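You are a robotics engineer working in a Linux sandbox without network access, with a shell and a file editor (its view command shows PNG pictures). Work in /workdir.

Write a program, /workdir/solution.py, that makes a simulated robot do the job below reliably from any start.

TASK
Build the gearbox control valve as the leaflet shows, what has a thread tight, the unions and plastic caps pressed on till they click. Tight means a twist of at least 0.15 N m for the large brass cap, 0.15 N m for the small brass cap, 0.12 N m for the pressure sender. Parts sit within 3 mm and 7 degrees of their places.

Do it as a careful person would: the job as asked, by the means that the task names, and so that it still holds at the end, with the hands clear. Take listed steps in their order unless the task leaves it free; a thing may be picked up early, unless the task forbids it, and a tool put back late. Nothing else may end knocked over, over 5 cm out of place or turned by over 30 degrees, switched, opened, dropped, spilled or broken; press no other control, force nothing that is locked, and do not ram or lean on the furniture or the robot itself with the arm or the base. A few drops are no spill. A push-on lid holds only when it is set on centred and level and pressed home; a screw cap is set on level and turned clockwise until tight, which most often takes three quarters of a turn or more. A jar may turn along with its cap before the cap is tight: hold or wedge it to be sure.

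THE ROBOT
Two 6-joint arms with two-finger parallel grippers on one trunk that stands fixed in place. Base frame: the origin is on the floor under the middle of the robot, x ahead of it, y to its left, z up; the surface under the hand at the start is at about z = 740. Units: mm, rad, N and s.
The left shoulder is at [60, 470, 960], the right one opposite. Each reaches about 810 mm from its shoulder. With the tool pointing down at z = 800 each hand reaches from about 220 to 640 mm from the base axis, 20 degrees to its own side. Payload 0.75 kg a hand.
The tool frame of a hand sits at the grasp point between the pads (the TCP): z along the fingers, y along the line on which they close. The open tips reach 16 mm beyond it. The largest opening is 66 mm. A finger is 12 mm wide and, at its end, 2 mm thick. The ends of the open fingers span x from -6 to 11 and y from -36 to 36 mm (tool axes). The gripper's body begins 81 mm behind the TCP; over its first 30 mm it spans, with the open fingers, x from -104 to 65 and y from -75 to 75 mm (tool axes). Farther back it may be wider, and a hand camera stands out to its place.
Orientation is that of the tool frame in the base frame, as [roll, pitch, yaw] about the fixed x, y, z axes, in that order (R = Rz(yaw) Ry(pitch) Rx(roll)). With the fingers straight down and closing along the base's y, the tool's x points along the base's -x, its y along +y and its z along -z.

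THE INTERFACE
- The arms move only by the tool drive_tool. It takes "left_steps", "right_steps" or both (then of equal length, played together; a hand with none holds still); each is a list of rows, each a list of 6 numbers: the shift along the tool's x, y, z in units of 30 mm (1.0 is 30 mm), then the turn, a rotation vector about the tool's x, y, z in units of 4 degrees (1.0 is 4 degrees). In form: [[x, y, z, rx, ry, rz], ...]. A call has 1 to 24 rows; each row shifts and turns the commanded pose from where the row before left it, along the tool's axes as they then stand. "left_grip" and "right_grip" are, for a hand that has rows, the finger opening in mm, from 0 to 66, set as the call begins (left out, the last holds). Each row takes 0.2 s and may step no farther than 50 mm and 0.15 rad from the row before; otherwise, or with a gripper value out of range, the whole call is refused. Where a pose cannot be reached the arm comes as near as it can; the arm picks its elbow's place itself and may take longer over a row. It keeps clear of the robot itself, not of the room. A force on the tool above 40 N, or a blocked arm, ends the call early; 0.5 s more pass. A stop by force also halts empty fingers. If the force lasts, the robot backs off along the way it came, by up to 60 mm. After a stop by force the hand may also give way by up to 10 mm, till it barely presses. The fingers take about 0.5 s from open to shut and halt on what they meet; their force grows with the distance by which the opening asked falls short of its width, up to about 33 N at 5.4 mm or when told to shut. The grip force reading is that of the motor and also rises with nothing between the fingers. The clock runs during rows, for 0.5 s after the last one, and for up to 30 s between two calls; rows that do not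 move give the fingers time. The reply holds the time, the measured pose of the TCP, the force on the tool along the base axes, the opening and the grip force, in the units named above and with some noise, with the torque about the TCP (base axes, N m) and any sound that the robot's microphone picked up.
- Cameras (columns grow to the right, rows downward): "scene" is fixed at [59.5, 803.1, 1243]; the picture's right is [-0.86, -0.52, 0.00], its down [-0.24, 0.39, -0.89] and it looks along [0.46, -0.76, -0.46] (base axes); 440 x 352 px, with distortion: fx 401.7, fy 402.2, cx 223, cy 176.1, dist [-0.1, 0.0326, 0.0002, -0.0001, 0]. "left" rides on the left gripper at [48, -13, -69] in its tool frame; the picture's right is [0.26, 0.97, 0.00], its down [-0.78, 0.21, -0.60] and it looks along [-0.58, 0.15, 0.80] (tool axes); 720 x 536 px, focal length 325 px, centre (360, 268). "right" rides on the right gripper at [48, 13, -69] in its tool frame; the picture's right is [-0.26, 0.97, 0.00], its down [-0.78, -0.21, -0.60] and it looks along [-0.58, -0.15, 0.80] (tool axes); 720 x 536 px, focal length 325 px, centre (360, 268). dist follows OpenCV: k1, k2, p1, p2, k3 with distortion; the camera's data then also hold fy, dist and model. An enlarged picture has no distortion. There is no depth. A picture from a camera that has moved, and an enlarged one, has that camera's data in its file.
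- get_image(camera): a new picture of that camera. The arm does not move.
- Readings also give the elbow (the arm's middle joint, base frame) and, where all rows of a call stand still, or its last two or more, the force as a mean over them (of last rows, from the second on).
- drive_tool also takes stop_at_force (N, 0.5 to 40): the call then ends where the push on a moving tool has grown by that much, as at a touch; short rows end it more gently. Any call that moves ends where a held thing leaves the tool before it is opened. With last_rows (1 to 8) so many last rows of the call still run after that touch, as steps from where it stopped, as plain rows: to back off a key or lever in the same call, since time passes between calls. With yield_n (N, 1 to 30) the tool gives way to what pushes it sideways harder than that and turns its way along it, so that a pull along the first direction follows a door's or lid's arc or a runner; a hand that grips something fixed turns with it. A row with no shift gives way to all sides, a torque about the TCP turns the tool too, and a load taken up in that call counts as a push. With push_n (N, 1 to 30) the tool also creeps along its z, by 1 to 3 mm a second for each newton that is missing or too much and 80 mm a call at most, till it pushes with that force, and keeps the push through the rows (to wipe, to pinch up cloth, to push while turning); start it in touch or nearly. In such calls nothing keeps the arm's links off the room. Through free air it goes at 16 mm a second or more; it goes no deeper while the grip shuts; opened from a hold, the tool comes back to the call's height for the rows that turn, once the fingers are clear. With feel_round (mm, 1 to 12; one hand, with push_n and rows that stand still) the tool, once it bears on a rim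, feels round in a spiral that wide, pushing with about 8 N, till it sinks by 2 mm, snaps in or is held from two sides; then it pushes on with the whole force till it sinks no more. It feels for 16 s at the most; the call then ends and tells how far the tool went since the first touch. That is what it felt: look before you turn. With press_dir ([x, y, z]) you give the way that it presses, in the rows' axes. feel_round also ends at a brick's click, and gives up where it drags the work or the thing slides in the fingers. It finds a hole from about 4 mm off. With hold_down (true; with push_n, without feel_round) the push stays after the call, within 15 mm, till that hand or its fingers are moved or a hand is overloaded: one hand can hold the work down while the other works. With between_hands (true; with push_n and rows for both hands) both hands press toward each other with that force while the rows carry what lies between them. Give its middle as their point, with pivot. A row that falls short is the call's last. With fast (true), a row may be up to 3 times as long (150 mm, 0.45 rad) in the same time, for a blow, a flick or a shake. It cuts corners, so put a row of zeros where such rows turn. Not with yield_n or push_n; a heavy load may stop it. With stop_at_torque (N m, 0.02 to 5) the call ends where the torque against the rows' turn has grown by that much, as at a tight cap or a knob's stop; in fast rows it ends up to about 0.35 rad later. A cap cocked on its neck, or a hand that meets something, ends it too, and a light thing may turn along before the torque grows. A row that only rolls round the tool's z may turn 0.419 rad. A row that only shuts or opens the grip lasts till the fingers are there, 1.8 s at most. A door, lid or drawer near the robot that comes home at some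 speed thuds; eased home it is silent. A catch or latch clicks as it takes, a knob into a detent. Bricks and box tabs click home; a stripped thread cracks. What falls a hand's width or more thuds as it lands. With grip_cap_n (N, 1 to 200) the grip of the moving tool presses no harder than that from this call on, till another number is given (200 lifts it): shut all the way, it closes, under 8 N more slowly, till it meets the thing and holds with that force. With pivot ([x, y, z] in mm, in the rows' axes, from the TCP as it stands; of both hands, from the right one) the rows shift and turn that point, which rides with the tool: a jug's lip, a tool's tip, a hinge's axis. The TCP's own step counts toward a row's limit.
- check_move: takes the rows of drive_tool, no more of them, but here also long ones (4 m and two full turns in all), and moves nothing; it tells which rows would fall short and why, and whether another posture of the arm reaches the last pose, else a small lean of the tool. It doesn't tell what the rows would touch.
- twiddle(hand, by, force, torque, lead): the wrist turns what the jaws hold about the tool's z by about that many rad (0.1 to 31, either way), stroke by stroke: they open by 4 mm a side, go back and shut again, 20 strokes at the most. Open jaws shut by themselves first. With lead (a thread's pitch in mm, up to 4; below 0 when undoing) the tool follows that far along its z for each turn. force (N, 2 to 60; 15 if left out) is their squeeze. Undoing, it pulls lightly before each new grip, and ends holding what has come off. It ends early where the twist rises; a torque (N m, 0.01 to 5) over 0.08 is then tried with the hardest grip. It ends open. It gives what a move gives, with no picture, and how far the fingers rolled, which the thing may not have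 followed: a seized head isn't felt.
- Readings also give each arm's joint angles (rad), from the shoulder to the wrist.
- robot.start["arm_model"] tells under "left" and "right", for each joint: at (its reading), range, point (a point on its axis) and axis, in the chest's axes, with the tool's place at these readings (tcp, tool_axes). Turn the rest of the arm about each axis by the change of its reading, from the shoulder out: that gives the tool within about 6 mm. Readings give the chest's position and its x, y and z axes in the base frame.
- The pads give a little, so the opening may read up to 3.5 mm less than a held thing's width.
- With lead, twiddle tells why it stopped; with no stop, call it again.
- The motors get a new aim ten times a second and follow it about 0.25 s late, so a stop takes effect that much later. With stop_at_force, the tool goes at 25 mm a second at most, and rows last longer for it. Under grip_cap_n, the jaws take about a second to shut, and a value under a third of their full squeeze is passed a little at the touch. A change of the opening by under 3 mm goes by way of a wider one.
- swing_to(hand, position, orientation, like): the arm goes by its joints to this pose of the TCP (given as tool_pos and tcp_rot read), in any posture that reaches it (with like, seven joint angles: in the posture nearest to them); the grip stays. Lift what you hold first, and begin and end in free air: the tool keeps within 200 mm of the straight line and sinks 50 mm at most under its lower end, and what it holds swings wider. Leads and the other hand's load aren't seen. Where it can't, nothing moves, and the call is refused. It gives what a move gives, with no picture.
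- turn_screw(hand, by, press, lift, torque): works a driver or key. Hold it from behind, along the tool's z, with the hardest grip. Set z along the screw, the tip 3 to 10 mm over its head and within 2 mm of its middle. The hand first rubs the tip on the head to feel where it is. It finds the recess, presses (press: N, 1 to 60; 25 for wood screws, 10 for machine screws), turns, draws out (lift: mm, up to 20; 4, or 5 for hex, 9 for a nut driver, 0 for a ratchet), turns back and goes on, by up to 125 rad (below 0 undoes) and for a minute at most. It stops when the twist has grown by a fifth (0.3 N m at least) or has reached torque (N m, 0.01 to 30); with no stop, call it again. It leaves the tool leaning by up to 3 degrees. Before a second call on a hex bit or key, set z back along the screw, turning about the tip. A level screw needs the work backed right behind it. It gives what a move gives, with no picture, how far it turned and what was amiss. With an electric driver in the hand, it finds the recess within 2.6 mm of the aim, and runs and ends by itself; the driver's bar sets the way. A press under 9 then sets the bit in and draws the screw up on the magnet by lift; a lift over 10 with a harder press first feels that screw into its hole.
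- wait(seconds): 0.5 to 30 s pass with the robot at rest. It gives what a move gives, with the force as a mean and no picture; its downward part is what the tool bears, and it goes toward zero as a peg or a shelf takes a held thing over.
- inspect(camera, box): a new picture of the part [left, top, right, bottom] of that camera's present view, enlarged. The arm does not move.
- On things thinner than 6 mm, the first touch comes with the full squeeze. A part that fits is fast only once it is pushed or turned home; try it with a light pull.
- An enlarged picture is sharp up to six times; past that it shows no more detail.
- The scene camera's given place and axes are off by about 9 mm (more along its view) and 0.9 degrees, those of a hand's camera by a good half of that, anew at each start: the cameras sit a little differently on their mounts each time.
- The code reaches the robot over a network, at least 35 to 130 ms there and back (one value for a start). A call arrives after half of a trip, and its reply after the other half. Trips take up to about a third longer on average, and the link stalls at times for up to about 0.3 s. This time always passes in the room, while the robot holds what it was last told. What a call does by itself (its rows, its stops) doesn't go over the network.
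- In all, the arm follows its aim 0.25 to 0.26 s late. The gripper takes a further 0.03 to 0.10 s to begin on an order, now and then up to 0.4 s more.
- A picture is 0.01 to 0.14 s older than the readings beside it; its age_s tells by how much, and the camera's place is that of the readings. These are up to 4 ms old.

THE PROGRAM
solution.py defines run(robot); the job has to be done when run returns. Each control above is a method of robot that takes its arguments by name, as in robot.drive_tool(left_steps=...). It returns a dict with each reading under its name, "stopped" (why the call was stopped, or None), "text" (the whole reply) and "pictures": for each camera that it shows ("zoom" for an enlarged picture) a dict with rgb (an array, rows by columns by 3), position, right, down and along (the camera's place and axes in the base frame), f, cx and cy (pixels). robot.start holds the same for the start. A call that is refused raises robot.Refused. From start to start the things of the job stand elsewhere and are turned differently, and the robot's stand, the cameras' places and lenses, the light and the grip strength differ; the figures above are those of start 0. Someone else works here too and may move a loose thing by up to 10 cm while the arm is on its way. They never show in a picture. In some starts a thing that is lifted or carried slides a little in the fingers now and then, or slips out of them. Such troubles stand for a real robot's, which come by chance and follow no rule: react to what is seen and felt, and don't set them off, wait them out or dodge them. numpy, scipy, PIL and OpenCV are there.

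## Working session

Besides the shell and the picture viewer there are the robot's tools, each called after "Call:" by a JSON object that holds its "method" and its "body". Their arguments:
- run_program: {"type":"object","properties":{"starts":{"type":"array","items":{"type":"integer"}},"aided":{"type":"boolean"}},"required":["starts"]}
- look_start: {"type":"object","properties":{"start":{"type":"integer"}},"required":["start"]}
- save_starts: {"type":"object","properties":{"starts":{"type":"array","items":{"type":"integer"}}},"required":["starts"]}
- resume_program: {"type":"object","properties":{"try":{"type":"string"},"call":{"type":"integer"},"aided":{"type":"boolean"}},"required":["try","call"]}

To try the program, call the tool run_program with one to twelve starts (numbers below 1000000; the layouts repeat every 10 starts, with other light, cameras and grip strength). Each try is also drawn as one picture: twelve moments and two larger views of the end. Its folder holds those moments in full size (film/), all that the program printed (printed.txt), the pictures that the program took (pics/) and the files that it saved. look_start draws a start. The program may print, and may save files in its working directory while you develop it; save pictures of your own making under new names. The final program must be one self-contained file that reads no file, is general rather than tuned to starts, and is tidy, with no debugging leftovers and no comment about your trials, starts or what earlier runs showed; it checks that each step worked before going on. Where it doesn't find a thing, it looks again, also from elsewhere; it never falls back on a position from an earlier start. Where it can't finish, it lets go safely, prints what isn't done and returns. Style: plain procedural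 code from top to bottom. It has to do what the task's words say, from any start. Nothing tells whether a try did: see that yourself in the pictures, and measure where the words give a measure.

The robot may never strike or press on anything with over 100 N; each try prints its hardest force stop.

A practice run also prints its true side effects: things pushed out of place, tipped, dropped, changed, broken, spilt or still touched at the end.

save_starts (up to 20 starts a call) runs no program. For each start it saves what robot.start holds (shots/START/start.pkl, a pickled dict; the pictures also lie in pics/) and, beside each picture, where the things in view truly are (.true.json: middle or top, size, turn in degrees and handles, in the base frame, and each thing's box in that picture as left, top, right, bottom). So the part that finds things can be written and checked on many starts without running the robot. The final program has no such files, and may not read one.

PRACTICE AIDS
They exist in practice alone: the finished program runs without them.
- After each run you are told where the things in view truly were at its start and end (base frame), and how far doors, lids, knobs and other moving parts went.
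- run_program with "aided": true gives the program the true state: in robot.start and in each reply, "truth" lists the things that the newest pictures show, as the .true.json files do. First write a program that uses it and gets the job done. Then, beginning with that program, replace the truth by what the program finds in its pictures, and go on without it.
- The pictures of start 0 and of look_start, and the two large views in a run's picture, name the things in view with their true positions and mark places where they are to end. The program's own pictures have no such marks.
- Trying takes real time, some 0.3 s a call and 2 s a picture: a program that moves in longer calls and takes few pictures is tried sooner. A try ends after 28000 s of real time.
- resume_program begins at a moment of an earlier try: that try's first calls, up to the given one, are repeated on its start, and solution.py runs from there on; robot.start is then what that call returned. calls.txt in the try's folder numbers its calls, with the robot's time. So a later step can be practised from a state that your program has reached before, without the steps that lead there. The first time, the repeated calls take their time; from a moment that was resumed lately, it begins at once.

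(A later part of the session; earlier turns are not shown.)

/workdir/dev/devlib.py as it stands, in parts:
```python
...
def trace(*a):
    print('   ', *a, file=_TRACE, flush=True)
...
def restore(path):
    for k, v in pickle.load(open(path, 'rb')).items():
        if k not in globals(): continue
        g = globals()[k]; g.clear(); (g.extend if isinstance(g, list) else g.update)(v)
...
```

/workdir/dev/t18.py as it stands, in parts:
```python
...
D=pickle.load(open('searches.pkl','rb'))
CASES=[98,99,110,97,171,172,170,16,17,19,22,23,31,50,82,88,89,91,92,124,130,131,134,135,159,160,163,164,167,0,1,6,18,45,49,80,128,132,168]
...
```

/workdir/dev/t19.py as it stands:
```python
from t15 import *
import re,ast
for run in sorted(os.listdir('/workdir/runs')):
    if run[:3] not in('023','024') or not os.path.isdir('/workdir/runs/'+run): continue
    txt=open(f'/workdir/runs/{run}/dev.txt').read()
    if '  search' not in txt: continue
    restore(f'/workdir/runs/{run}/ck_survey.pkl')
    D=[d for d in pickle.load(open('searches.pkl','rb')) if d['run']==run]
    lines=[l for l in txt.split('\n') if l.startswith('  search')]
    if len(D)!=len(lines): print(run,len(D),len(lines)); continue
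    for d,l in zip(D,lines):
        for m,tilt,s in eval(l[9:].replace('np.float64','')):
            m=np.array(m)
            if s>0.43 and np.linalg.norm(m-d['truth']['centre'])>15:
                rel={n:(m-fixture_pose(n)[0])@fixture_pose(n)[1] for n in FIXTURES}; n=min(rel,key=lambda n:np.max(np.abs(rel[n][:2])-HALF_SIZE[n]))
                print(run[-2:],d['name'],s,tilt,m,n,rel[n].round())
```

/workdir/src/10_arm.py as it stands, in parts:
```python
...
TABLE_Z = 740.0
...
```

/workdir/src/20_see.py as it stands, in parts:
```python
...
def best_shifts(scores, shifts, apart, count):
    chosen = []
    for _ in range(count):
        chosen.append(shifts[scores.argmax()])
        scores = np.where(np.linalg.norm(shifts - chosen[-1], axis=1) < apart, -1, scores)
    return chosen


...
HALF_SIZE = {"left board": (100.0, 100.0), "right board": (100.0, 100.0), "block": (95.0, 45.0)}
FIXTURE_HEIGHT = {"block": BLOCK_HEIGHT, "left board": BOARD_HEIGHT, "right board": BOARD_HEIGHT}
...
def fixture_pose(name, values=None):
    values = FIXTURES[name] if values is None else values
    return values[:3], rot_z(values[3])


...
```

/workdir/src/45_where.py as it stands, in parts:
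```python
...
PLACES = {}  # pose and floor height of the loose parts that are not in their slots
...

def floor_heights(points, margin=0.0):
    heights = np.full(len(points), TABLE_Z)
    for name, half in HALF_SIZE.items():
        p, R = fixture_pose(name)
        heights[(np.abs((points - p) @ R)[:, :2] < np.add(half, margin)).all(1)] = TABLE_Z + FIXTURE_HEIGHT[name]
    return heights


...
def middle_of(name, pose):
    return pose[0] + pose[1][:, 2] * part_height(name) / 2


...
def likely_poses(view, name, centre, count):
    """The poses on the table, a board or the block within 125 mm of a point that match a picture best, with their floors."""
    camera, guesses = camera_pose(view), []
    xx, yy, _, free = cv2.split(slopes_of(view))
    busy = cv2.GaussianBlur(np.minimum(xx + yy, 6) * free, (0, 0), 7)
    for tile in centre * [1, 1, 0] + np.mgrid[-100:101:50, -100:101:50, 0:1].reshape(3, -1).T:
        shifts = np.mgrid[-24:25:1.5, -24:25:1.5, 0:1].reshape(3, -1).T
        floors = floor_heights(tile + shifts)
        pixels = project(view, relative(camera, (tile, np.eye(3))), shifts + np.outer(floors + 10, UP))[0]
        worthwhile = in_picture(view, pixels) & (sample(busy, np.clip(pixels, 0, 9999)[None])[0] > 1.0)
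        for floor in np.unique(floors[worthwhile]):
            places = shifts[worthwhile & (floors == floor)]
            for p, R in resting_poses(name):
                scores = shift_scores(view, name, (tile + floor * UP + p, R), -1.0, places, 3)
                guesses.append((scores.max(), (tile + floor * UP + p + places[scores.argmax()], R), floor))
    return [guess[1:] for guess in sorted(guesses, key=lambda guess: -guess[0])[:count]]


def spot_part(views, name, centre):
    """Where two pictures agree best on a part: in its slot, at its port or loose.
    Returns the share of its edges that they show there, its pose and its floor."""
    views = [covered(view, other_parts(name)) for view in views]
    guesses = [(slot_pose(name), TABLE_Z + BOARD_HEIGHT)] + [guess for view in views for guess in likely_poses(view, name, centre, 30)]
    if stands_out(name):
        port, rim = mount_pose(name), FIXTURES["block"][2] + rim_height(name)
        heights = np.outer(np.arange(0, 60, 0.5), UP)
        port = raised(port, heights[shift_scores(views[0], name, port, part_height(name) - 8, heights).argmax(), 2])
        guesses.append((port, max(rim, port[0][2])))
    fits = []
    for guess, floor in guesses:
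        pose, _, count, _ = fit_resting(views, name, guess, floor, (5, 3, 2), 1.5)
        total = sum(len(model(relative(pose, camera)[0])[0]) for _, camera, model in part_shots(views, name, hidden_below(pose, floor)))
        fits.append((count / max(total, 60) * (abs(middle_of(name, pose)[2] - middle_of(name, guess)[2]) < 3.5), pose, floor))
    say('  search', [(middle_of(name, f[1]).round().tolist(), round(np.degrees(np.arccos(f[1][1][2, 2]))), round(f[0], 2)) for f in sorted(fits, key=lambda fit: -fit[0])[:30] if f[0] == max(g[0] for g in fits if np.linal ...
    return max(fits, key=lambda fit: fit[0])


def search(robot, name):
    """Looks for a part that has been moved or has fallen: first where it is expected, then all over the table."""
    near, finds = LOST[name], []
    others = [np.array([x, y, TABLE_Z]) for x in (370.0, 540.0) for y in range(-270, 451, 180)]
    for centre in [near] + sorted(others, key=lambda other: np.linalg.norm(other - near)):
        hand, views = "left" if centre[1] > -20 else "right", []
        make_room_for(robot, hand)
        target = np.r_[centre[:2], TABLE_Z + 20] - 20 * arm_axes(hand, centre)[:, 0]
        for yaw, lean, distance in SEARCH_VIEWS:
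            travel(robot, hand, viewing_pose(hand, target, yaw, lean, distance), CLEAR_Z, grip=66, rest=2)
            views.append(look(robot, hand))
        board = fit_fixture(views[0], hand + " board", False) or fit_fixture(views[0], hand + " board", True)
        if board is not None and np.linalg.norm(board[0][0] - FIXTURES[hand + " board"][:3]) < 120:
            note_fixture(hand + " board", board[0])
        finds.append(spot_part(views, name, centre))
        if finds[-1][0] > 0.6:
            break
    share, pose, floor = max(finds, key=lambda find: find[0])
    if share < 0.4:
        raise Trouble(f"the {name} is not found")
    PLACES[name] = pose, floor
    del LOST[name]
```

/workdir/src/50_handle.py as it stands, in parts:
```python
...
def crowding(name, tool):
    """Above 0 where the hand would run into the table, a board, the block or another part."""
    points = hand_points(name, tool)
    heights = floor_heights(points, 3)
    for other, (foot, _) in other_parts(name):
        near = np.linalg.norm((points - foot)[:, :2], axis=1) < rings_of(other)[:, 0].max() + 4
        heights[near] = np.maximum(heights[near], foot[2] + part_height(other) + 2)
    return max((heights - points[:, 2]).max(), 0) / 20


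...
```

```bash
cd /workdir/dev && grep -h "  search" ../runs/023_start30/dev.txt ../runs/024_start42/dev.txt | head -3 | cut -c1-250; sed -i "s/for m,tilt,s in eval(l\[9:\].replace('np.float64','')):/for m,tilt,s,*_ in eval(l[9:].replace('np.float64','')):/; s/not in('023','024')/not in('024',)/" t19.py; python3 t19.py | cut -c1-130 | awk 'NR<60'
```

```text
  search [([267.0, -19.0, 741.0], np.False_, 0.74, 486), ([267.0, -19.0, 741.0], np.False_, 0.74, 482), ([267.0, -19.0, 741.0], np.False_, 0.72, 473), ([267.0, -19.0, 741.0], np.False_, 0.58, 384)]
  search [([543.0, 369.0, 759.0], 0, np.float64(0.86)), ([534.0, 372.0, 773.0], 0, np.float64(0.47)), ([548.0, 370.0, 766.0], 92, np.float64(0.43)), ([547.0, 370.0, 767.0], 90, np.float64(0.41))]
  search [([522.0, -205.0, 774.0], 0, np.float64(0.76)), ([527.0, -204.0, 768.0], 95, np.float64(0.4)), ([520.0, -213.0, 767.0], 93, np.float64(0.37)), ([527.0, -196.0, 772.0], 89, np.float64(0.32))]
40 piston 0.47 97 [564. 209. 747.] block [-99.  43. -48.]
40 large brass cap 0.46 93 [429.  42. 755.] block [ 97. -44. -40.]
40 large brass cap 0.48 104 [428.  38. 756.] block [101. -44. -39.]
40 large brass cap 0.48 86 [446.  95. 754.] block [ 41. -42. -41.]
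40 yellow dust cap 0.46 85 [512.  16. 749.] block [100.  42. -46.]
40 yellow dust cap 0.46 85 [511.  15. 750.] block [102.  42. -45.]
40 yellow dust cap 0.54 79 [425.  39. 750.] block [101. -47. -45.]
40 yellow dust cap 0.55 84 [427.  43. 749.] block [ 96. -47. -46.]
40 yellow dust cap 0.57 83 [492.  20. 749.] block [102.  22. -46.]
40 yellow dust cap 0.46 87 [427.  39. 749.] block [100. -46. -46.]
40 yellow dust cap 0.47 80 [ 494. -354.  751.] right board [200.  24.  -7.]
40 yellow dust cap 0.45 88 [666.  11. 751.] right board [-189.  132.   -7.]
40 yellow dust cap 0.57 0 [522. 147. 802.] block [-29.  19.   7.]
40 yellow dust cap 0.49 82 [449. 121. 752.] block [ 15. -45. -43.]
40 yellow dust cap 0.46 83 [444. 104. 750.] block [ 33. -46. -45.]
40 yellow dust cap 0.44 82 [ 562. -271.  750.] right board [106.  77.  -8.]
40 yellow dust cap 0.57 88 [490. 232. 748.] block [-103.  -34.  -47.]
40 yellow dust cap 0.54 84 [485. 232. 750.] block [-101.  -39.  -45.]
40 yellow dust cap 0.52 85 [474. 200. 803.] block [-68. -41.   8.]
40 yellow dust cap 0.51 93 [486. 234. 750.] block [-104.  -39.  -45.]
40 yellow dust cap 0.51 86 [563. 213. 749.] block [-103.   41.  -46.]
40 yellow dust cap 0.51 91 [562. 214. 750.] block [-104.   40.  -45.]
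40 yellow dust cap 0.5 80 [564. 210. 747.] block [-100.   43.  -48.]
40 yellow dust cap 0.49 86 [481. 236. 750.] block [-104.  -44.  -45.]
40 yellow dust cap 0.44 83 [476. 423. 769.] left board [-26. -31.  12.]
40 yellow dust cap 0.47 0 [513. 141. 803.] block [-21.  11.   8.]
40 yellow dust cap 0.45 85 [517. 143. 806.] block [-24.  15.  11.]
40 yellow dust cap 0.45 85 [448. 121. 751.] block [ 15. -46. -44.]
40 yellow dust cap 0.45 86 [438.  81. 750.] block [ 57. -46. -45.]
40 yellow dust cap 0.53 0 [519. 145. 803.] block [-26.  16.   8.]
40 yellow dust cap 0.48 82 [443.  97. 751.] block [ 40. -45. -44.]
40 yellow dust cap 0.46 82 [455. 143. 752.] block [ -8. -45. -43.]
40 yellow dust cap 0.48 78 [425.  39. 750.] block [101. -47. -45.]
40 yellow dust cap 0.55 76 [422.  32. 751.] block [108. -49. -44.]
40 yellow dust cap 0.53 76 [429.  36. 749.] block [102. -43. -46.]
40 yellow dust cap 0.5 88 [449.  29. 749.] block [104. -22. -46.]
40 yellow dust cap 0.47 86 [486.  23. 747.] block [100.  16. -48.]
40 yellow dust cap 0.53 77 [664. 214. 750.] left board [147. 190.  -7.]
40 yellow dust cap 0.53 81 [564. 211. 747.] block [-101.   43.  -48.]
40 yellow dust cap 0.5 79 [662. 209. 751.] left board [153. 189.  -6.]
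40 yellow dust cap 0.49 88 [503. 230. 748.] block [-104.  -21.  -47.]
40 yellow dust cap 0.65 86 [490. 232. 748.] block [-103.  -34.  -47.]
40 yellow dust cap 0.53 88 [478. 208. 804.] block [-76. -40.   9.]
40 yellow dust cap 0.53 82 [488. 232. 749.] block [-102.  -36.  -46.]
40 yellow dust cap 0.5 84 [485. 234. 749.] block [-103.  -39.  -46.]
40 yellow dust cap 0.59 81 [547. 216. 751.] block [-102.   25.  -44.]
40 yellow dust cap 0.57 0 [491. 206. 802.] block [-78. -26.   7.]
40 yellow dust cap 0.51 0 [481. 200. 802.] block [-69. -35.   7.]
40 yellow dust cap 0.49 81 [497. 230. 751.] block [-103.  -27.  -44.]
40 yellow dust cap 0.59 93 [536. 221. 749.] block [-104.   13.  -46.]
40 yellow dust cap 0.54 89 [565. 214. 747.] block [-105.   43.  -48.]
40 yellow dust cap 0.52 86 [562. 214. 750.] block [-104.   40.  -45.]
40 yellow dust cap 0.49 84 [480. 237. 752.] block [-105.  -45.  -43.]
40 yellow dust cap 0.59 92 [489. 230. 748.] block [-101.  -35.  -47.]
40 yellow dust cap 0.57 87 [490. 232. 748.] block [-103.  -34.  -47.]
40 yellow dust cap 0.53 172 [489. 229. 748.] block [-100.  -34.  -47.]
40 yellow dust cap 0.53 81 [484. 233. 751.] block [-102.  -40.  -44.]
40 yellow dust cap 0.59 82 [446. 116. 752.] block [ 21. -47. -43.]
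40 yellow dust cap 0.53 82 [443. 105. 751.] block [ 32. -47. -44.]
```

```bash
cd /workdir && python3 - <<'E'
import re
f='src/45_where.py'; s=open(f).read()
s=s.replace('''def floor_heights(points, margin=0.0):
    heights = np.full(len(points), TABLE_Z)
    for name, half in HALF_SIZE.items():
        p, R = fixture_pose(name)
        heights[(np.abs((points - p) @ R)[:, :2] < np.add(half, margin)).all(1)] = TABLE_Z + FIXTURE_HEIGHT[name]
    return heights
''','''def floor_heights(points, margin=0.0, block_margin=0.0):
    heights = np.full(len(points), TABLE_Z)
    for name, half in HALF_SIZE.items():
        p, R = fixture_pose(name)
        over = np.abs((points - p) @ R)[:, :2] < np.add(half, block_margin if name == "block" else margin)
        heights[over.all(1)] = TABLE_Z + FIXTURE_HEIGHT[name]
    return heights
''')
s=s.replace('''    """The poses on the table, a board or the block within 125 mm of a point that match a picture best, with their floors."""''',
'''    """The poses on the table, a board or the block within 125 mm of a point that match a picture best, with their floors.
    Only a few are taken at any one place, so that a faint part is not crowded out."""''')
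s=s.replace('''        for floor in np.unique(floors[worthwhile]):''','''        worthwhile &= floor_heights(tile + shifts, 4, 15) == floors
        for floor in np.unique(floors[worthwhile]):''')
s=s.replace('''    return [guess[1:] for guess in sorted(guesses, key=lambda guess: -guess[0])[:count]]
''','''    chosen = []
    for _, pose, floor in sorted(guesses, key=lambda guess: -guess[0])[:6 * count]:
        if sum(np.linalg.norm(middle_of(name, pose) - middle_of(name, other)) < 25 for other, _ in chosen) < 14:
            chosen.append((pose, floor))
    return chosen[:count]
''')
s=s.replace("likely_poses(view, name, centre, 30)","likely_poses(view, name, centre, 80)")
s=s.replace('''        fits.append((count / max(total, 60) * (abs(middle_of(name, pose)[2] - middle_of(name, guess)[2]) < 3.5), pose, floor))''',
'''        middle = middle_of(name, pose)
        rests = abs(middle[2] - middle_of(name, guess)[2]) < 3.5 and floor_heights(middle[None], 0, 12)[0] <= floor
        fits.append((rests * count / max(total, 60), pose, floor))''')
s=s.replace("if finds[-1][0] > 0.6:","if finds[-1][0] > 0.62:")
open(f,'w').write(s)
f='src/50_handle.py'; s=open(f).read()
s=s.replace("heights = floor_heights(points, 3)","heights = floor_heights(points, 3, 3)")
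open(f,'w').write(s)
E
cd dev && cat > t20.py <<'E'
from t18 import *
for i in (CASES+[52,66,53,54,55,56,57,100,101,102,138,139,175,176,33])[int(sys.argv[1])::2]:
    d=D[i]; restore(d['ck']); off.PLACES.pop(d['name'],None); t0=time.time()
    print(i,d['name'],d['truth']['centre'],d['truth']['tilt'],round(d['d']),end=' ')
    spot_part([get(dict(d['p'])),get(dict(d['q']))],d['name'],d['centre']); sys.stdout.flush()
E
(OMP_NUM_THREADS=1 python3 t20.py 0 > /tmp/a0.txt 2>&1 & OMP_NUM_THREADS=1 python3 t20.py 1 > /tmp/a1.txt 2>&1; wait); cat /tmp/a0.txt /tmp/a1.txt | sed 's/np.float64//g; s/\.0\b//g' | cut -c1-200
```

```text
Still running in the background as job /tmp/bash_jobs.1000/70d3b3d4f640 (pid 8886).
```

```bash
cd /workdir && for p in "inlet union" "outlet union" "yellow dust cap" "blue dust cap" "black cap"; do echo "$p: $(for r in runs/023_start3? runs/022_start2?; do awk -v p="== $p " 'index($0,"== ")==1{on=index($0,p)==1} on&&/  seat/{print $2; exit}' $r/dev.txt; done | tr '\n' ' ')"; done; awk 'index($0,"== ")==1{on=index($0,"== outlet union")==1} on' runs/023_start34/trace.txt | tail -32 | cut -c1-150
```

```text
inlet union: 1.5 2.0 3.0 1.5 1.0 1.0 2.0 3.0 1.5 2.5 2.0 2.0 2.5 2.5 1.5 2.0 2.5 2.5 2.0 
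outlet union: 1.5 2.0 2.0 1.5 2.0 1.5 2.0 2.5 1.5 2.0 2.0 2.0 2.0 1.5 2.0 2.0 2.5 
yellow dust cap: 3.0 4.0 3.5 3.5 2.5 3.5 2.5 2.5 3.0 3.0 3.5 3.0 3.5 3.0 3.0 3.5 3.0 3.0 3.0 
blue dust cap: 1.5 2.0 1.0 2.5 2.5 2.0 1.5 1.5 1.5 3.5 -7.0 2.5 3.5 1.5 2.0 2.0 2.0 -6.5 2.5 
black cap: 1.0 0.5 1.5 1.0 1.0 1.5 -0.5 1.5 0.5 2.0 1.5 2.0 2.0 1.5 
    lift [-1.32  2.34  2.37] -4.4
    lift [-1.07  0.6   6.96] -3.5
  in hand [ 1.29  0.5  -0.53  0.03 -0.19  0.  ] 0.51 57 slid [ 3.48  0.49  0.47  0.19 -3.95  0.01] 0.49 49
  carried truth outlet union c [543.0, 49.0, 827.0] inblock [ 57.4 -18. ] z [810.0, 844.0] yaw -42.0 tilt 0 stretch 578
  block seen [ 0.03  0.55  0.56  0.06 -0.09 -0.31] 0.7 381 8
    lower [ 1.69 -0.49  0.4 ] -1.9 0.1 [ 2. 40. -7. -1.  2. -2.]
    lower [ 0.52 -0.66 -1.06] -2.1 0.1 [ -1.  43. -11.   1.   3.  -7.]
    sink [ 1.36 -0.77  4.67] push 0.1 0.7 [-0. -6. -5. -3.  1.  1.] [ 0.09  0.29 -0.05]
    sink [ 1.   -0.07  3.47] push 1.1 1.4 [ 0. -8. -6. -1. -0.  2.] [ 0.3   0.42 -0.05]
    sink [ 1.11 -0.08  3.22] push 1.1 2.9 [  0. -11.  -1.  -1.  -4.   2.] [ 0.28  0.39 -0.05]
    sink [0.93 0.36 1.35] push 2.4 1.5 [ 2. -9. -9. -5. -2.  1.] [0.29 0.69 0.12]
    sink [0.86 0.36 1.15] push 2.4 1.0 [  2. -13.  -4.  -5.  -6.   2.] [0.31 0.7  0.09]
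    sink [ 0.56  0.24 -0.08] push 4.0 2.1 [  2. -14.  -8.  -5.  -7.  -0.] [0.38 0.83 0.19]
    sunk [ 0.56  0.24 -6.58] way 6.5 [ 0.83 -0.38]
  enter 0 from [ 0.92 -0.66 -1.06] to [ 0.56  0.24 -6.58] 6.5
  block seen [-0.05 -0.21  0.56 -0.04 -0.19  0.09] 0.68 433 8
  seat 1.5 0.44 at end 0.44
    lower [-0.13  0.42  8.12] 0.7 -1.3 [ -2.  -1. -11.  -0.   9.   1.]
    lower [1.03 0.6  7.24] 2.9 0.4 [  1.  -3. -10.  -1.   4.   3.]
    lower [1.02 0.37 5.16] 1.7 0.4 [  2.  -2. -13.  -1.   6.   3.]
    lower [1.28 0.38 2.66] 2.2 -0.0 [  2.   0. -17.  -1.   8.   3.]
    sink [0.17 0.48 8.07] push 0.1 2.8 [ 1. -4. -1. -1. -1.  2.] [ 0.08  0.11 -0.03]
   call 825 drive_tool ['heard: snap']
    sink [1.97 0.28 6.81] push 0.1 9.9 [  3.  -7. -13.  -1.   4.   1.] [-0.3  -0.33 -0.03]
  pressed [ 2.61  0.47 -1.69] [ 2.6 -1.8  9.9] 2 ['snap', 'snap']
    lift [0.18 0.4  0.79] -2.3
    lift [-0.53  0.28  1.87] -4.3
    lift [-1.22  0.04  4.37] -3.7
  block seen [-0.29  0.12  0.57 -0.15  0.06  0.09] 0.71 396 1
  seat 0.5 0.46 at end 0.46
  done truth outlet union c [537.0, 55.0, 802.0] inblock [ 51.8 -24.4] z [785.0, 819.0] yaw -43.0 tilt 0
CHECKPOINT outlet_union call 831 time 1278.3
```

```bash
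cd /workdir && for r in 47 48 49 57 58; do grep -B12 -A14 "collar width" runs/024_start$r/trace.txt | grep -E "collar width|push|RESULT reset" | awk '/collar width/{printf "\n%s w %s ", r, $3} /push/{n++; last=$0} /RESULT reset/{printf "%s", substr($0,14,90)}' r=$r; done; echo; grep -B6 -A14 "collar width" runs/024_start47/trace.txt | head -70 | cut -c1-130
```

```text
47 w 18.7 collar down 11 [] -> (802.0, 805.0, 0, 0) 1
47 w 18.1 collar down 2 ['snap'] -> (802.0, 805.0, 0, 0) 2
47 w 18.5 collar down 3 ['snap'] -> (802.0, 805.0, 0, 0) 2
47 w 18.6 collar up 1 ['pop', 'snap'] -> (802.0, 805.0, 0, 0) 2
47 w 18.3 collar down 1 ['snap'] -> (802.0, 805.0, 0, 0) 2
47 w 18.4 collar down 1 ['snap'] -> (802.0, 805.0, 0, 0) 2
47 w 18.3 collar up 3 ['pop', 'snap'] -> (802.0, 805.0, 0, 0) 2
47 w 18.6 collar down 11 [] -> (803.0, 807.0, 0, 0) 1
47 w 18.6 collar down 7 ['snap'] -> (802.0, 805.0, 0, 0) 2
48 w 18.3 collar down 11 [] -> (803.0, 805.0, 0, 0) 1
48 w 18.1 collar down 1 ['snap'] -> (802.0, 804.0, 0, 0) 2
48 w 18.6 collar down 2 ['snap'] -> (802.0, 804.0, 0, 0) 2
48 w 18.4 collar down 1 ['snap'] -> (802.0, 804.0, 0, 0) 2
48 w 18.1 collar up 8 ['pop', 'snap'] -> (802.0, 804.0, 0, 0) 2
48 w 18.4 collar down 11 [] -> (802.0, 804.0, 0, 0) 1
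48 w 18.3 collar down 11 [] -> (803.0, 805.0, 0, 0) 1
48 w 18.3 collar down 11 [] -> (802.0, 804.0, 0, 0) 1
48 w 18.3 collar down 1 ['snap'] -> (802.0, 804.0, 0, 0) 2
48 w 18.3 collar up 6 ['pop'] -> (803.0, 805.0, 0, 0) 1
49 w 23.8 collar down 1 ['snap'] -> (802.0, 804.0, 0, 0) 2
49 w 23.4 collar down 1 ['snap'] -> (802.0, 804.0, 0, 0) 2
49 w 23.4 collar up 8 ['pop'] -> (802.0, 804.0, 0, 0) 1
49 w 23.3 collar down 11 [] -> (802.0, 804.0, 0, 0) 1
49 w 23.5 collar down 1 ['snap'] -> (802.0, 804.0, 0, 0) 2
49 w 23.6 collar down 1 ['snap'] -> (802.0, 804.0, 0, 0) 2
49 w 23.3 collar up 7 ['pop', 'snap'] -> (802.0, 804.0, 0, 0) 2
49 w 23.8 collar down 3 ['snap'] -> (802.0, 804.0, 0, 0) 2
57 w 18.6 collar down 11 [] -> (803.0, 805.0, 0, 0) 1
58 w 18.8 collar down 11 [] -> (803.0, 805.0, 0, 0) 1
58 w 18.6 collar down 11 [] -> (803.0, 805.0, 0, 0) 1
58 w 18.6 collar down 11 [] -> (803.0, 805.0, 0, 0) 1
58 w 18.8 collar down 11 [] -> (803.0, 805.0, 0, 0) 1
    lift [-1.02  0.21  5.  ] -3.5
RESULT press V1 (802.0, 805.0, 0, 0) lean 28 at [ 1.22 -0.2   2.71] force 16.0 [] -> (803.0, 807.0, 0, 0) 1
    lower [-0.03  0.26  6.59] 2.3 -1.0 [ 3. -5. -2. -1.  1. -2.]
    lower [0.01 0.27 5.  ] 2.1 -0.1 [ 3. -7. -1. -1.  1. -1.]
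    lower [0.35 0.1  3.18] 2.7 0.3 [ 3. -6. -4. -2.  2.  0.]
    lower [0.38 0.12 1.19] 1.6 0.4 [ 3. -6. -5. -2.  3.  0.]
    collar width 18.7
    push 1 [ 0.25  0.38 -0.7 ] 2.4 [ 3. -2. -9. -2.  0.  1.]
    push 2 [-0.03  0.35 -0.74] 6.6 [ 3. -5. -9. -2. -2.  1.]
    push 3 [-0.06  0.37 -0.72] 6.1 [  3.  -7. -13.  -0.  -2.  -1.]
    push 4 [-0.19  0.46 -0.74] 7.9 [  3. -10. -13.   0.  -5.  -1.]
    push 5 [-0.38  0.43 -0.63] 5.4 [  3. -12. -16.   0.  -4.  -1.]
    push 6 [-0.37  0.31 -0.7 ] 12.0 [  2. -16. -15.   0.  -9.  -1.]
    push 7 [-0.23  0.29 -0.62] 9.5 [  3. -17. -20.  -0.  -9.   2.]
    push 8 [-0.43  0.31 -0.6 ] 11.8 [  3. -22. -18.  -0. -13.   1.]
    push 9 [-0.52  0.31 -0.62] 13.3 [  3. -24. -19.  -0. -15.   1.]
    push 10 [-0.43  0.31 -0.6 ] 10.7 [  3. -27. -21.   0. -17.   1.]
    push 11 [-0.47  0.37 -0.52] 12.8 [  3. -29. -22.   0. -19.   1.]
  block seen [ 0.21  0.29 -0.47  0.01  0.12 -0.04] 0.9 245 1
RESULT reset collar down 11 [] -> (802.0, 805.0, 0, 0) 1
  seat 2.0 0.62 at end 0.62
--
    lift [0.2  0.18 5.99] -2.9
RESULT press V3 (803.0, 807.0, 0, 0) lean 28 at [0.9  0.57 2.29] force 15.0 [] -> (803.0, 807.0, 0, 0) 1
    lower [ 0.13 -0.59  7.34] 2.0 0.4 [ 1. -6. -5. -1.  2. -6.]
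    lower [-0.25 -0.67  3.94] 2.9 -0.9 [-1. -3. -8. -1.  5. -3.]
    lower [ 0.37 -0.3   3.25] 2.1 0.9 [-1. -4. -9. -3.  5.  2.]
    lower [-0.02 -0.03  0.03] 1.9 -0.4 [ -1.  -1. -11.  -4.   8.   2.]
    collar width 18.1
    push 1 [0.03 0.06 0.04] 3.8 [ -1.  -3. -13.  -4.   4.   2.]
   call 603 drive_tool ['heard: snap']
    push 2 [-0.22  0.04 -0.83] 1.9 [ -1.  -4. -16.  -4.   3.   2.]
  block seen [ 0.15 -0.03 -0.51 -0.09  0.15  0.05] 0.87 234 1
RESULT reset collar down 2 ['snap'] -> (802.0, 805.0, 0, 0) 2
  seat 2.0 0.61 at end 0.61
    lower [-0.44  0.03  5.93] 2.0 -1.7 [-0. -4. -2.  1.  2.  0.]
    lower [0.29 0.01 5.65] 2.0 0.7 [-0. -6. -3.  0.  1.  1.]
    lower [ 0.08 -0.33  4.11] 2.0 1.2 [-1. -4. -9.  0.  8.  1.]
    lower [ 0.77 -0.15  2.72] 2.4 1.6 [ -1.  -4. -11.   0.   7.   1.]
    sink [ 0.14 -0.09 10.14] push 0.1 0.3 [-1. -5. -2.  1.  2. -0.] [ 0.17  0.07 -0.03]
    sink [0.88 0.19 9.46] push 0.1 -0.6 [-2. 32. -6.  0.  3.  0.] [-0.25 -0.26  0.  ]
    sink [0.93 0.85 9.54] push 1.1 8.0 [  1. -12.   0.  -0.  -6.  -0.] [-0.3  -0.28  0.09]
    sink [0.84 0.8  9.24] push 2.4 10.7 [  1. -16.   1.  -0. -11.  -0.] [-0.33 -0.32  0.09]
--
    lift [ 1.01 -0.19  7.72] -3.8
RESULT press V2 (803.0, 807.0, 0, 0) lean 38 at [1.45 0.27 3.66] force 16.0 [] -> (803.0, 807.0, 0, 0) 1
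    lower [ 0.25 -0.76  8.45] 2.0 1.1 [-1. -5. -8. -1.  3. -0.]
    lower [ 0.36 -0.6   5.93] 2.5 0.4 [-1. -4. -9. -1.  3. -1.]
    lower [-0.08 -0.64  3.82] 2.1 0.4 [-2. -7. -4. -1.  1. -2.]
    lower [-0.51 -0.57  0.54] 2.3 -0.8 [-3. -4. -7. -1.  5. -2.]
    collar width 18.5
    push 1 [ 0.35  0.08 -0.06] 5.3 [ -3.  -3. -13.   0.   3.  -2.]
    push 2 [0.26 0.25 0.24] 4.2 [ -2.  -4. -20.   1.   6.  -2.]
   call 746 drive_tool ['heard: snap']
    push 3 [-0.2   0.27 -0.84] 11.4 [ -2.  -9. -13.   0.  -2.  -2.]
  block seen [ 0.43 -0.02 -0.6  -0.06  0.15 -0.  ] 0.83 224 1
RESULT reset collar down 3 ['snap'] -> (802.0, 805.0, 0, 0) 2
  seat 2.0 0.62 at end 0.62
    lower [ 5.44 -0.03  9.4 ] -1.9 0.4 [ -3.  42. -15.   3.   8.  -1.]
    lower [ 4.07 -0.01  7.11] -2.1 0.2 [ -3.  44. -18.   2.  10.  -0.]
    lower [1.71 0.49 5.65] -0.8 0.9 [-2. 38. -8.  2.  7.  1.]
    lower [1.42 0.73 3.89] -1.4 1.1 [ 1. 37. -8.  3.  5.  2.]
    push 1.0 [-1.19  0.15 -2.17] -1.6 [  1.  30.   7.   3. -10.   0.]
    lift [0.95 0.06 5.3 ] -1.4
RESULT press V3 (802.0, 805.0, 0, 0) lean 28 at [1.42 0.73 3.89] force 1.0 [] -> (802.0, 805.0, 0, 0) 2
    lower [-0.13  0.4   8.69] 3.0 0.0 [-2. -8. -1. -3.  1. -1.]
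    lower [-0.71  0.33  4.25] 1.5 -2.2 [-1. -4. -3. -3.  3.  0.]
    lower [-0.55  0.78  1.23] 1.3 -2.4 [-1. -2. -3. -2.  2.  1.]
   call 768 drive_tool ['heard: pop']
    collar width 18.6
```

```bash
cat /tmp/a0.txt /tmp/a1.txt | sed 's/np.float64//g; s/\.0\b//g' | cut -c1-190
```

```text
98 outlet union [328, 87, 750] 90 11   search [([324, 86, 750], 88, (0.69)), ([321, 91, 750], 94, (0.56)), ([324, 84, 753], 66, (0.48)), ([417, -50, 751], 113, (0.47))]
110 outlet union [328, 87, 750] 90 57   search [([324, 86, 750], 88, (0.7)), ([320, 92, 750], 68, (0.43)), ([499, 12, 807], 67, (0.39)), ([321, 92, 748], 111, (0.39))]
171 outlet union [316, 82, 750] 90 4   search [([316, 82, 747], 108, (0.53)), ([316, 82, 747], 108, (0.53)), ([314, 80, 748], 91, (0.48)), ([318, 84, 748], 90, (0.44))]
170 outlet union [494, -161, 768] 90 19   search [([494, -163, 768], 91, (0.76)), ([500, -159, 767], 114, (0.56)), ([497, -160, 768], 109, (0.53)), ([498, -159, 768], 88, (0.5))]
17 inlet union [325, -53, 752] 90 7   search [([322, -54, 751], 90, (0.75)), ([319, -49, 753], 113, (0.47)), ([321, -52, 752], 113, (0.46)), ([435, 67, 754], 72, (0.45))]
22 inlet union [373, 30, 752] 111 45   search [([368, 29, 750], 113, (0.7)), ([365, 32, 753], 65, (0.44)), ([368, 37, 751], 113, (0.43)), ([474, 16, 809], 105, (0.42))]
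31 inlet union [373, 30, 752] 111 44   search [([368, 29, 750], 114, (0.72)), ([476, 13, 807], 109, (0.51)), ([469, -48, 770], 114, (0.45)), ([367, 36, 751], 114, (0.45))]
82 inlet union [522, -79, 770] 27 14   search [([516, -85, 771], 67, (0.52)), ([516, -84, 771], 62, (0.51)), ([518, -84, 769], 108, (0.51)), ([522, -75, 770], 109, (0.48))]
89 inlet union [324, -67, 752] 90 4   search [([321, -68, 752], 90, (0.62)), ([321, -68, 752], 90, (0.62)), ([441, 41, 750], 119, (0.51)), ([442, 39, 750], 114, (0.48))]
92 spool [319, 134, 755] 83 4   search [([317, 131, 755], 83, (0.78)), ([316, 133, 753], 106, (0.49)), ([314, 134, 755], 107, (0.49)), ([424, 60, 757], 109, (0.42))]
130 green spring [505, 315, 765] 89 1   search [([508, 319, 764], 89, (0.84)), ([508, 319, 764], 91, (0.8)), ([531, 305, 762], 93, (0.59)), ([549, 302, 763], 94, (0.53))]
134 inlet union [510, -103, 771] 90 28   search [([516, -99, 771], 87, (0.78)), ([516, -99, 771], 87, (0.78)), ([598, -1, 751], 112, (0.42)), ([592, -2, 753], 68, (0.41))]
159 spool [591, 431, 772] 75 33   search [([584, 432, 773], 77, (0.84)), ([584, 432, 773], 77, (0.84)), ([583, 433, 772], 86, (0.47)), ([597, 431, 758], 86, (0.45))]
163 pressure sender [350, -83, 751] 95 66   search [([345, -83, 753], 98, (0.73)), ([340, -79, 753], 90, (0.43)), ([345, -84, 752], 92, (0.42)), ([525, 42, 847], 0, (0.37))]
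167 yellow dust cap [396, -77, 750] 84 18   search [([392, -78, 751], 84, (0.83)), ([474, -0, 750], 76, (0.45)), ([476, 2, 749], 87, (0.44)), ([393, -76, 748], 0, (0.43))]
1 pressure sender [324, -68, 758] 0 14   search [([320, -70, 757], 0, (0.73)), ([451, 68, 805], 99, (0.4)), ([446, 39, 751], 91, (0.39)), ([431, 46, 755], 0, (0.38))]
18 inlet union [323, -120, 757] 0 15   search [([319, -121, 756], 0, (0.82)), ([322, -120, 752], 111, (0.44)), ([320, -120, 753], 74, (0.43)), ([447, 14, 751], 89, (0.41))]
49 yellow dust cap [353, -58, 749] 180 24   search [([357, -53, 750], 178, (0.91)), ([357, -53, 749], 90, (0.6)), ([357, -53, 750], 89, (0.57)), ([359, -52, 748], 0, (0.55))]
128 ball [453, 308, 765] 0 17   search [([450, 304, 765], 0, (0.78)), ([450, 304, 765], 0, (0.78)), ([442, 336, 762], 0, (0.77)), ([442, 336, 762], 0, (0.77))]
168 yellow dust cap [326, 30, 749] 0 4   search [([320, 31, 749], 0, (0.85)), ([320, 31, 752], 82, (0.53)), ([401, -57, 751], 85, (0.44)), ([435, -45, 768], 84, (0.41))]
66 yellow dust cap [320, -77, 771] 0 56   search [([421, 31, 752], 76, (0.57)), ([431, 31, 751], 78, (0.5)), ([500, 7, 751], 0, (0.42)), ([419, 32, 751], 93, (0.41))]
54 yellow dust cap [320, -77, 771] 0 195   search [([494, -354, 751], 80, (0.47)), ([428, -249, 751], 86, (0.44)), ([475, -247, 769], 81, (0.44)), ([486, -186, 768], 81, (0.4))]
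56 yellow dust cap [320, -77, 771] 0 212   search [([522, 147, 801], 0, (0.6)), ([508, 96, 803], 178, (0.47)), ([523, 141, 805], 88, (0.46)), ([519, 140, 805], 79, (0.43))]
99 outlet union [328, 87, 750] 90 55   search [([324, 86, 749], 89, (0.66)), ([323, 90, 747], 112, (0.42)), ([321, 92, 749], 69, (0.42)), ([326, 90, 748], 112, (0.38))]
97 outlet union [398, 1, 750] 90 64   search [([394, -1, 751], 88, (0.79)), ([389, -4, 751], 71, (0.59)), ([384, -8, 751], 61, (0.52)), ([382, -8, 756], 0, (0.51))]
172 outlet union [316, 82, 750] 90 54   search [([317, 80, 751], 91, (0.58)), ([464, -37, 751], 96, (0.4)), ([315, 85, 748], 95, (0.4)), ([321, 85, 748], 116, (0.37))]
16 inlet union [321, -51, 753] 90 58   search [([316, -51, 752], 90, (0.76)), ([448, -41, 750], 120, (0.51)), ([314, -54, 751], 113, (0.44)), ([314, -54, 751], 113, (0.44))]
19 inlet union [373, 30, 752] 111 57   search [([368, 30, 753], 111, (0.68)), ([368, 31, 751], 91, (0.47)), ([375, 34, 750], 114, (0.46)), ([367, 29, 753], 68, (0.45))]
23 inlet union [373, 30, 752] 111 24   search [([368, 30, 750], 112, (0.77)), ([365, 30, 750], 96, (0.53)), ([369, 35, 751], 109, (0.52)), ([366, 32, 753], 64, (0.44))]
50 yellow dust cap [319, 75, 750] 85 6   search [([322, 76, 751], 86, (0.85)), ([323, 74, 746], 0, (0.58)), ([432, -45, 770], 89, (0.46)), ([420, -44, 751], 82, (0.46))]
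88 inlet union [354, -69, 752] 111 30   search [([350, -71, 752], 110, (0.77)), ([348, -74, 751], 90, (0.5)), ([439, 42, 750], 122, (0.5)), ([445, 61, 805], 114, (0.49))]
91 spool [609, 426, 772] 76 26   search [([607, 422, 773], 77, (0.86)), ([628, 428, 757], 80, (0.48)), ([621, 425, 758], 79, (0.47)), ([625, 428, 754], 81, (0.46))]
124 large brass cap [332, -126, 756] 90 12   search [([326, -128, 755], 89, (0.78)), ([327, -127, 755], 95, (0.55)), ([327, -127, 755], 95, (0.55)), ([324, -131, 756], 90, (0.47))]
131 green spring [318, -75, 747] 90 10   search [([323, -73, 746], 91, (0.89)), ([323, -73, 746], 91, (0.89)), ([323, -73, 746], 89, (0.85)), ([319, -74, 747], 92, (0.51))]
135 inlet union [315, -83, 752] 90 13   search [([319, -81, 754], 88, (0.6)), ([319, -81, 754], 88, (0.6)), ([318, -86, 752], 93, (0.4)), ([318, -86, 752], 93, (0.4))]
160 spool [323, 33, 755] 83 8   search [([318, 34, 755], 83, (0.76)), ([316, 36, 754], 107, (0.44)), ([316, 36, 754], 107, (0.44)), ([323, 32, 753], 81, (0.41))]
164 pressure sender [284, -80, 751] 90 40   search [([283, -80, 750], 91, (0.78)), ([282, -81, 750], 92, (0.5)), ([289, -78, 750], 91, (0.46)), ([277, -90, 748], 88, (0.45))]
0 large brass cap [264, -23, 752] 0 81   search [([267, -19, 753], 0, (0.73)), ([267, -20, 752], 177, (0.54)), ([268, -22, 756], 89, (0.37)), ([269, -25, 756], 91, (0.35))]
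6 large brass cap [372, 72, 752] 180 6   search [([367, 70, 752], 179, (0.82)), ([367, 69, 753], 0, (0.52)), ([366, 72, 755], 85, (0.42)), ([364, 72, 756], 85, (0.39))]
45 large brass cap [281, 44, 752] 0 82   search [([283, 49, 753], 0, (0.53)), ([282, 45, 754], 180, (0.49)), ([282, 44, 756], 82, (0.33)), ([284, 41, 753], 95, (0.33))]
80 ball [450, 300, 772] 7 19   search [([451, 297, 768], 0, (0.65)), ([525, 208, 802], 0, (0.59)), ([519, 235, 747], 0, (0.44)), ([536, 217, 803], 0, (0.43))]
132 green spring [314, -23, 757] 180 9   search [([318, -22, 757], 0, (0.86)), ([318, -22, 757], 0, (0.86)), ([322, -11, 746], 88, (0.5)), ([327, -15, 746], 91, (0.48))]
52 yellow dust cap [320, -77, 771] 0 55   search [([421, 31, 753], 72, (0.53)), ([501, 10, 752], 88, (0.47)), ([427, 30, 752], 79, (0.45)), ([452, 25, 752], 85, (0.44))]
53 yellow dust cap [320, -77, 771] 0 169   search [([426, 27, 749], 84, (0.39)), ([428, 27, 749], 88, (0.38)), ([485, 50, 807], 78, (0.37)), ([490, 39, 805], 86, (0.36))]
55 yellow dust cap [320, -77, 771] 0 226   search [([666, 31, 750], 79, (0.51)), ([638, -86, 750], 77, (0.46)), ([668, 9, 750], 81, (0.45)), ([667, 21, 750], 83, (0.43))]
57 yellow dust cap [320, -77, 771] 0 227   search [([672, -182, 749], 86, (0.5)), ([670, -190, 750], 85, (0.48)), ([669, -194, 751], 89, (0.45)), ([562, -271, 750], 82, (0.43))]
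101 outlet union [328, 87, 750] 90 187   search [([498, 182, 749], 74, (0.45)), ([506, 199, 751], 70, (0.41)), ([510, 205, 751], 72, (0.41)), ([507, 200, 751], 68, (0.41))]
138 inlet union [317, -71, 757] 0 155   search [([489, -43, 755], 66, (0.45)), ([448, -42, 755], 91, (0.41)), ([496, -42, 754], 66, (0.41)), ([483, -42, 756], 66, (0.4))]
175 outlet union [320, -71, 774] 0 160   search [([448, -36, 750], 113, (0.4)), ([446, -35, 753], 63, (0.36)), ([469, -38, 751], 94, (0.36)), ([439, -36, 753], 66, (0.36))]
```

```bash
cd /workdir && cat > dev/an25.py <<'E'
import re,numpy as np
for r in (47,48,49,57,58):
    L=open(f'/workdir/runs/024_start{r}/trace.txt').read().split('\n')
    for i,l in enumerate(L):
        if 'collar width' in l:
            low=[x for x in L[i-4:i] if 'lower' in x][-1]
            prev=[x for x in L[:i] if 'RESULT press' in x][-1]
            j=next(k for k in range(i,len(L)) if 'RESULT reset' in L[k])
            P=[np.array(re.search(r'\[(.*?)\]',x).group(1).split(),float) for x in L[i:j] if ' push ' in x]
            bs=[x for x in L[i:j] if 'block seen' in x]
            if 'collar down' in L[j]:
                print(r,prev.split('->')[1][:22],'low',re.search(r'\[(.*?)\]',low).group(1),'|z',' '.join('%.1f'%p[2] for p in P[:6]),'| end',P[-1][:2],L[j][25:75], 'blk dz',bs[0].split()[2:7])
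E
python3 dev/an25.py | cut -c1-220
```

```text
47  (803.0, 807.0, 0, 0)  low 0.38 0.12 1.19 |z -0.7 -0.7 -0.7 -0.7 -0.6 -0.7 | end [-0.47  0.37] 11 [] -> (802.0, 805.0, 0, 0) 1 blk dz ['[', '0.21', '0.29', '-0.47', '0.01']
47  (803.0, 807.0, 0, 0)  low -0.02 -0.03  0.03 |z 0.0 -0.8 | end [-0.22  0.04] 2 ['snap'] -> (802.0, 805.0, 0, 0) 2 blk dz ['[', '0.15', '-0.03', '-0.51', '-0.09']
47  (803.0, 807.0, 0, 0)  low -0.51 -0.57  0.54 |z -0.1 0.2 -0.8 | end [-0.2   0.27] 3 ['snap'] -> (802.0, 805.0, 0, 0) 2 blk dz ['[', '0.43', '-0.02', '-0.6', '-0.06']
47  (803.0, 807.0, 0, 0)  low -0.54 -1.15  1.27 |z 0.1 | end [-0.09  0.04] 1 ['snap'] -> (802.0, 805.0, 0, 0) 2 blk dz ['[-0.04', '0.17', '-0.27', '-0.09', '0.19']
47  (803.0, 807.0, 0, 0)  low  0.16 -0.46  0.56 |z -0.7 | end [-0.29  0.42] 1 ['snap'] -> (802.0, 805.0, 0, 0) 2 blk dz ['[', '0.15', '-0.07', '-0.36', '-0.05']
47  (803.0, 807.0, 0, 0)  low -0.26 -0.04 -0.87 |z -0.1 -0.1 -0.1 -1.0 -0.9 -0.8 | end [-1.59  0.61] 11 [] -> (803.0, 807.0, 0, 0) 1 blk dz ['[', '0.32', '0.2', '-0.56', '0.06']
47  (803.0, 807.0, 0, 0)  low -0.41 -0.04  0.5  |z -0.9 -0.9 -1.1 -0.9 -1.1 -1.1 | end [-0.31  0.22] 7 ['snap'] -> (802.0, 805.0, 0, 0) 2 blk dz ['[-0.06', '0.03', '-0.48', '-0.12', '0.17']
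48  (803.0, 805.0, 0, 0)  low 0.58 0.15 0.53 |z 0.0 -0.0 0.0 0.0 0.1 -0.0 | end [-0.69 -0.3 ] 11 [] -> (803.0, 805.0, 0, 0) 1 blk dz ['[', '0.09', '-0.11', '-0.16', '0.03']
48  (803.0, 805.0, 0, 0)  low 1.37 0.12 1.28 |z -1.2 | end [ 0.27 -0.16] 1 ['snap'] -> (802.0, 804.0, 0, 0) 2 blk dz ['[', '0.14', '-0.27', '0.04', '0.']
48  (803.0, 805.0, 0, 0)  low 0.45 0.08 0.97 |z -0.1 -0.7 | end [0.22 0.1 ] 2 ['snap'] -> (802.0, 804.0, 0, 0) 2 blk dz ['[-0.31', '-0.08', '-0.31', '-0.01', '0.08']
48  (803.0, 805.0, 0, 0)  low  1.21 -0.4   0.33 |z -0.9 | end [ 0.04 -0.15] 1 ['snap'] -> (802.0, 804.0, 0, 0) 2 blk dz ['[', '0.2', '-0.11', '0.21', '-0.03']
48  (803.0, 805.0, 0, 0)  low  0.55  0.14 -1.02 |z -0.4 -0.4 -0.4 -0.5 -0.5 -0.5 | end [-0.1   0.15] 11 [] -> (802.0, 804.0, 0, 0) 1 blk dz ['[-0.08', '-0.3', '0.03', '-0.05', '0.03']
48  (803.0, 805.0, 0, 0)  low  0.7  -0.14 -0.58 |z -0.5 -0.5 -0.4 -0.6 -0.5 -0.6 | end [-0.46 -0.16] 11 [] -> (803.0, 805.0, 0, 0) 1 blk dz ['[', '0.08', '-0.2', '0.1', '0.06']
48  (803.0, 805.0, 0, 0)  low  0.17 -0.3   0.12 |z -0.3 -0.9 -1.0 -0.9 -1.0 -1.1 | end [-0.28  0.14] 11 [] -> (802.0, 804.0, 0, 0) 1 blk dz ['[-0.05', '-0.06', '0.01', '-0.02', '0.06']
48  (803.0, 805.0, 0, 0)  low 0.21 0.29 0.87 |z -0.1 | end [-0.05  0.  ] 1 ['snap'] -> (802.0, 804.0, 0, 0) 2 blk dz ['[', '0.11', '-0.29', '0.06', '-0.02']
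49  (803.0, 805.0, 0, 0)  low -1.35 -0.46  0.09 |z -1.2 | end [ 0.1  -0.09] 1 ['snap'] -> (802.0, 804.0, 0, 0) 2 blk dz ['[', '0.17', '-0.06', '0.04', '-0.25']
49  (803.0, 805.0, 0, 0)  low 0.71 0.29 0.86 |z -0.7 | end [ 0.07 -0.14] 1 ['snap'] -> (802.0, 804.0, 0, 0) 2 blk dz ['[', '0.05', '0.17', '-0.03', '-0.25']
49  (803.0, 805.0, 0, 0)  low -0.07 -0.43 -1.07 |z -0.1 -0.8 -0.7 -0.6 -0.6 -0.7 | end [-0.06  0.42] 11 [] -> (802.0, 804.0, 0, 0) 1 blk dz ['[', '0.12', '0.12', '0.03', '-0.13']
49  (803.0, 805.0, 0, 0)  low  0.55 -0.11 -0.13 |z -0.8 | end [ 0.26 -0.14] 1 ['snap'] -> (802.0, 804.0, 0, 0) 2 blk dz ['[', '0.13', '-0.07', '-0.06', '-0.27']
49  (803.0, 805.0, 0, 0)  low  0.16 -0.47 -0.07 |z 0.0 | end [0.06 0.06] 1 ['snap'] -> (802.0, 804.0, 0, 0) 2 blk dz ['[-0.01', '-0.1', '-0.02', '-0.29', '-0.01']
49  (803.0, 805.0, 0, 0)  low  0.47 -0.01  0.86 |z 0.0 -0.0 -0.8 | end [ 0.38 -0.39] 3 ['snap'] -> (802.0, 804.0, 0, 0) 2 blk dz ['[', '0.3', '0.03', '-0.02', '-0.29']
57  (803.0, 805.0, 0, 0)  low -1.93  0.38 -1.13 |z -0.1 -0.2 -0.3 -1.0 -1.0 -1.1 | end [-1.1   0.08] 11 [] -> (803.0, 805.0, 0, 0) 1 blk dz ['[', '0.12', '0.45', '-0.51', '0.02']
58  (803.0, 805.0, 0, 0)  low  0.05 -0.6  -0.95 |z -0.1 -1.3 -1.3 -1.4 -1.4 -0.9 | end [-0.98 -0.29] 11 [] -> (803.0, 805.0, 0, 0) 1 blk dz ['[-0.16', '0.28', '0.08', '-0.02', '-0.']
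58  (803.0, 805.0, 0, 0)  low  0.6   0.22 -1.36 |z -0.1 -0.0 -0.1 -0.1 -0.2 -0.1 | end [-0.2   0.06] 11 [] -> (803.0, 805.0, 0, 0) 1 blk dz ['[', '0.08', '0.02', '0.1', '-0.03']
58  (803.0, 805.0, 0, 0)  low  0.   -0.02 -0.63 |z -0.2 -0.7 -0.8 -0.8 -0.7 -0.8 | end [-0.66 -0.11] 11 [] -> (803.0, 805.0, 0, 0) 1 blk dz ['[-0.03', '0.23', '0.09', '-0.03', '-0.01']
58  (803.0, 805.0, 0, 0)  low -1.08  0.34 -1.62 |z -0.1 -0.3 -0.2 -0.3 -0.2 -0.2 | end [-0.41 -0.03] 11 [] -> (803.0, 805.0, 0, 0) 1 blk dz ['[', '0.08', '-0.36', '-0.58', '-0.06']
```

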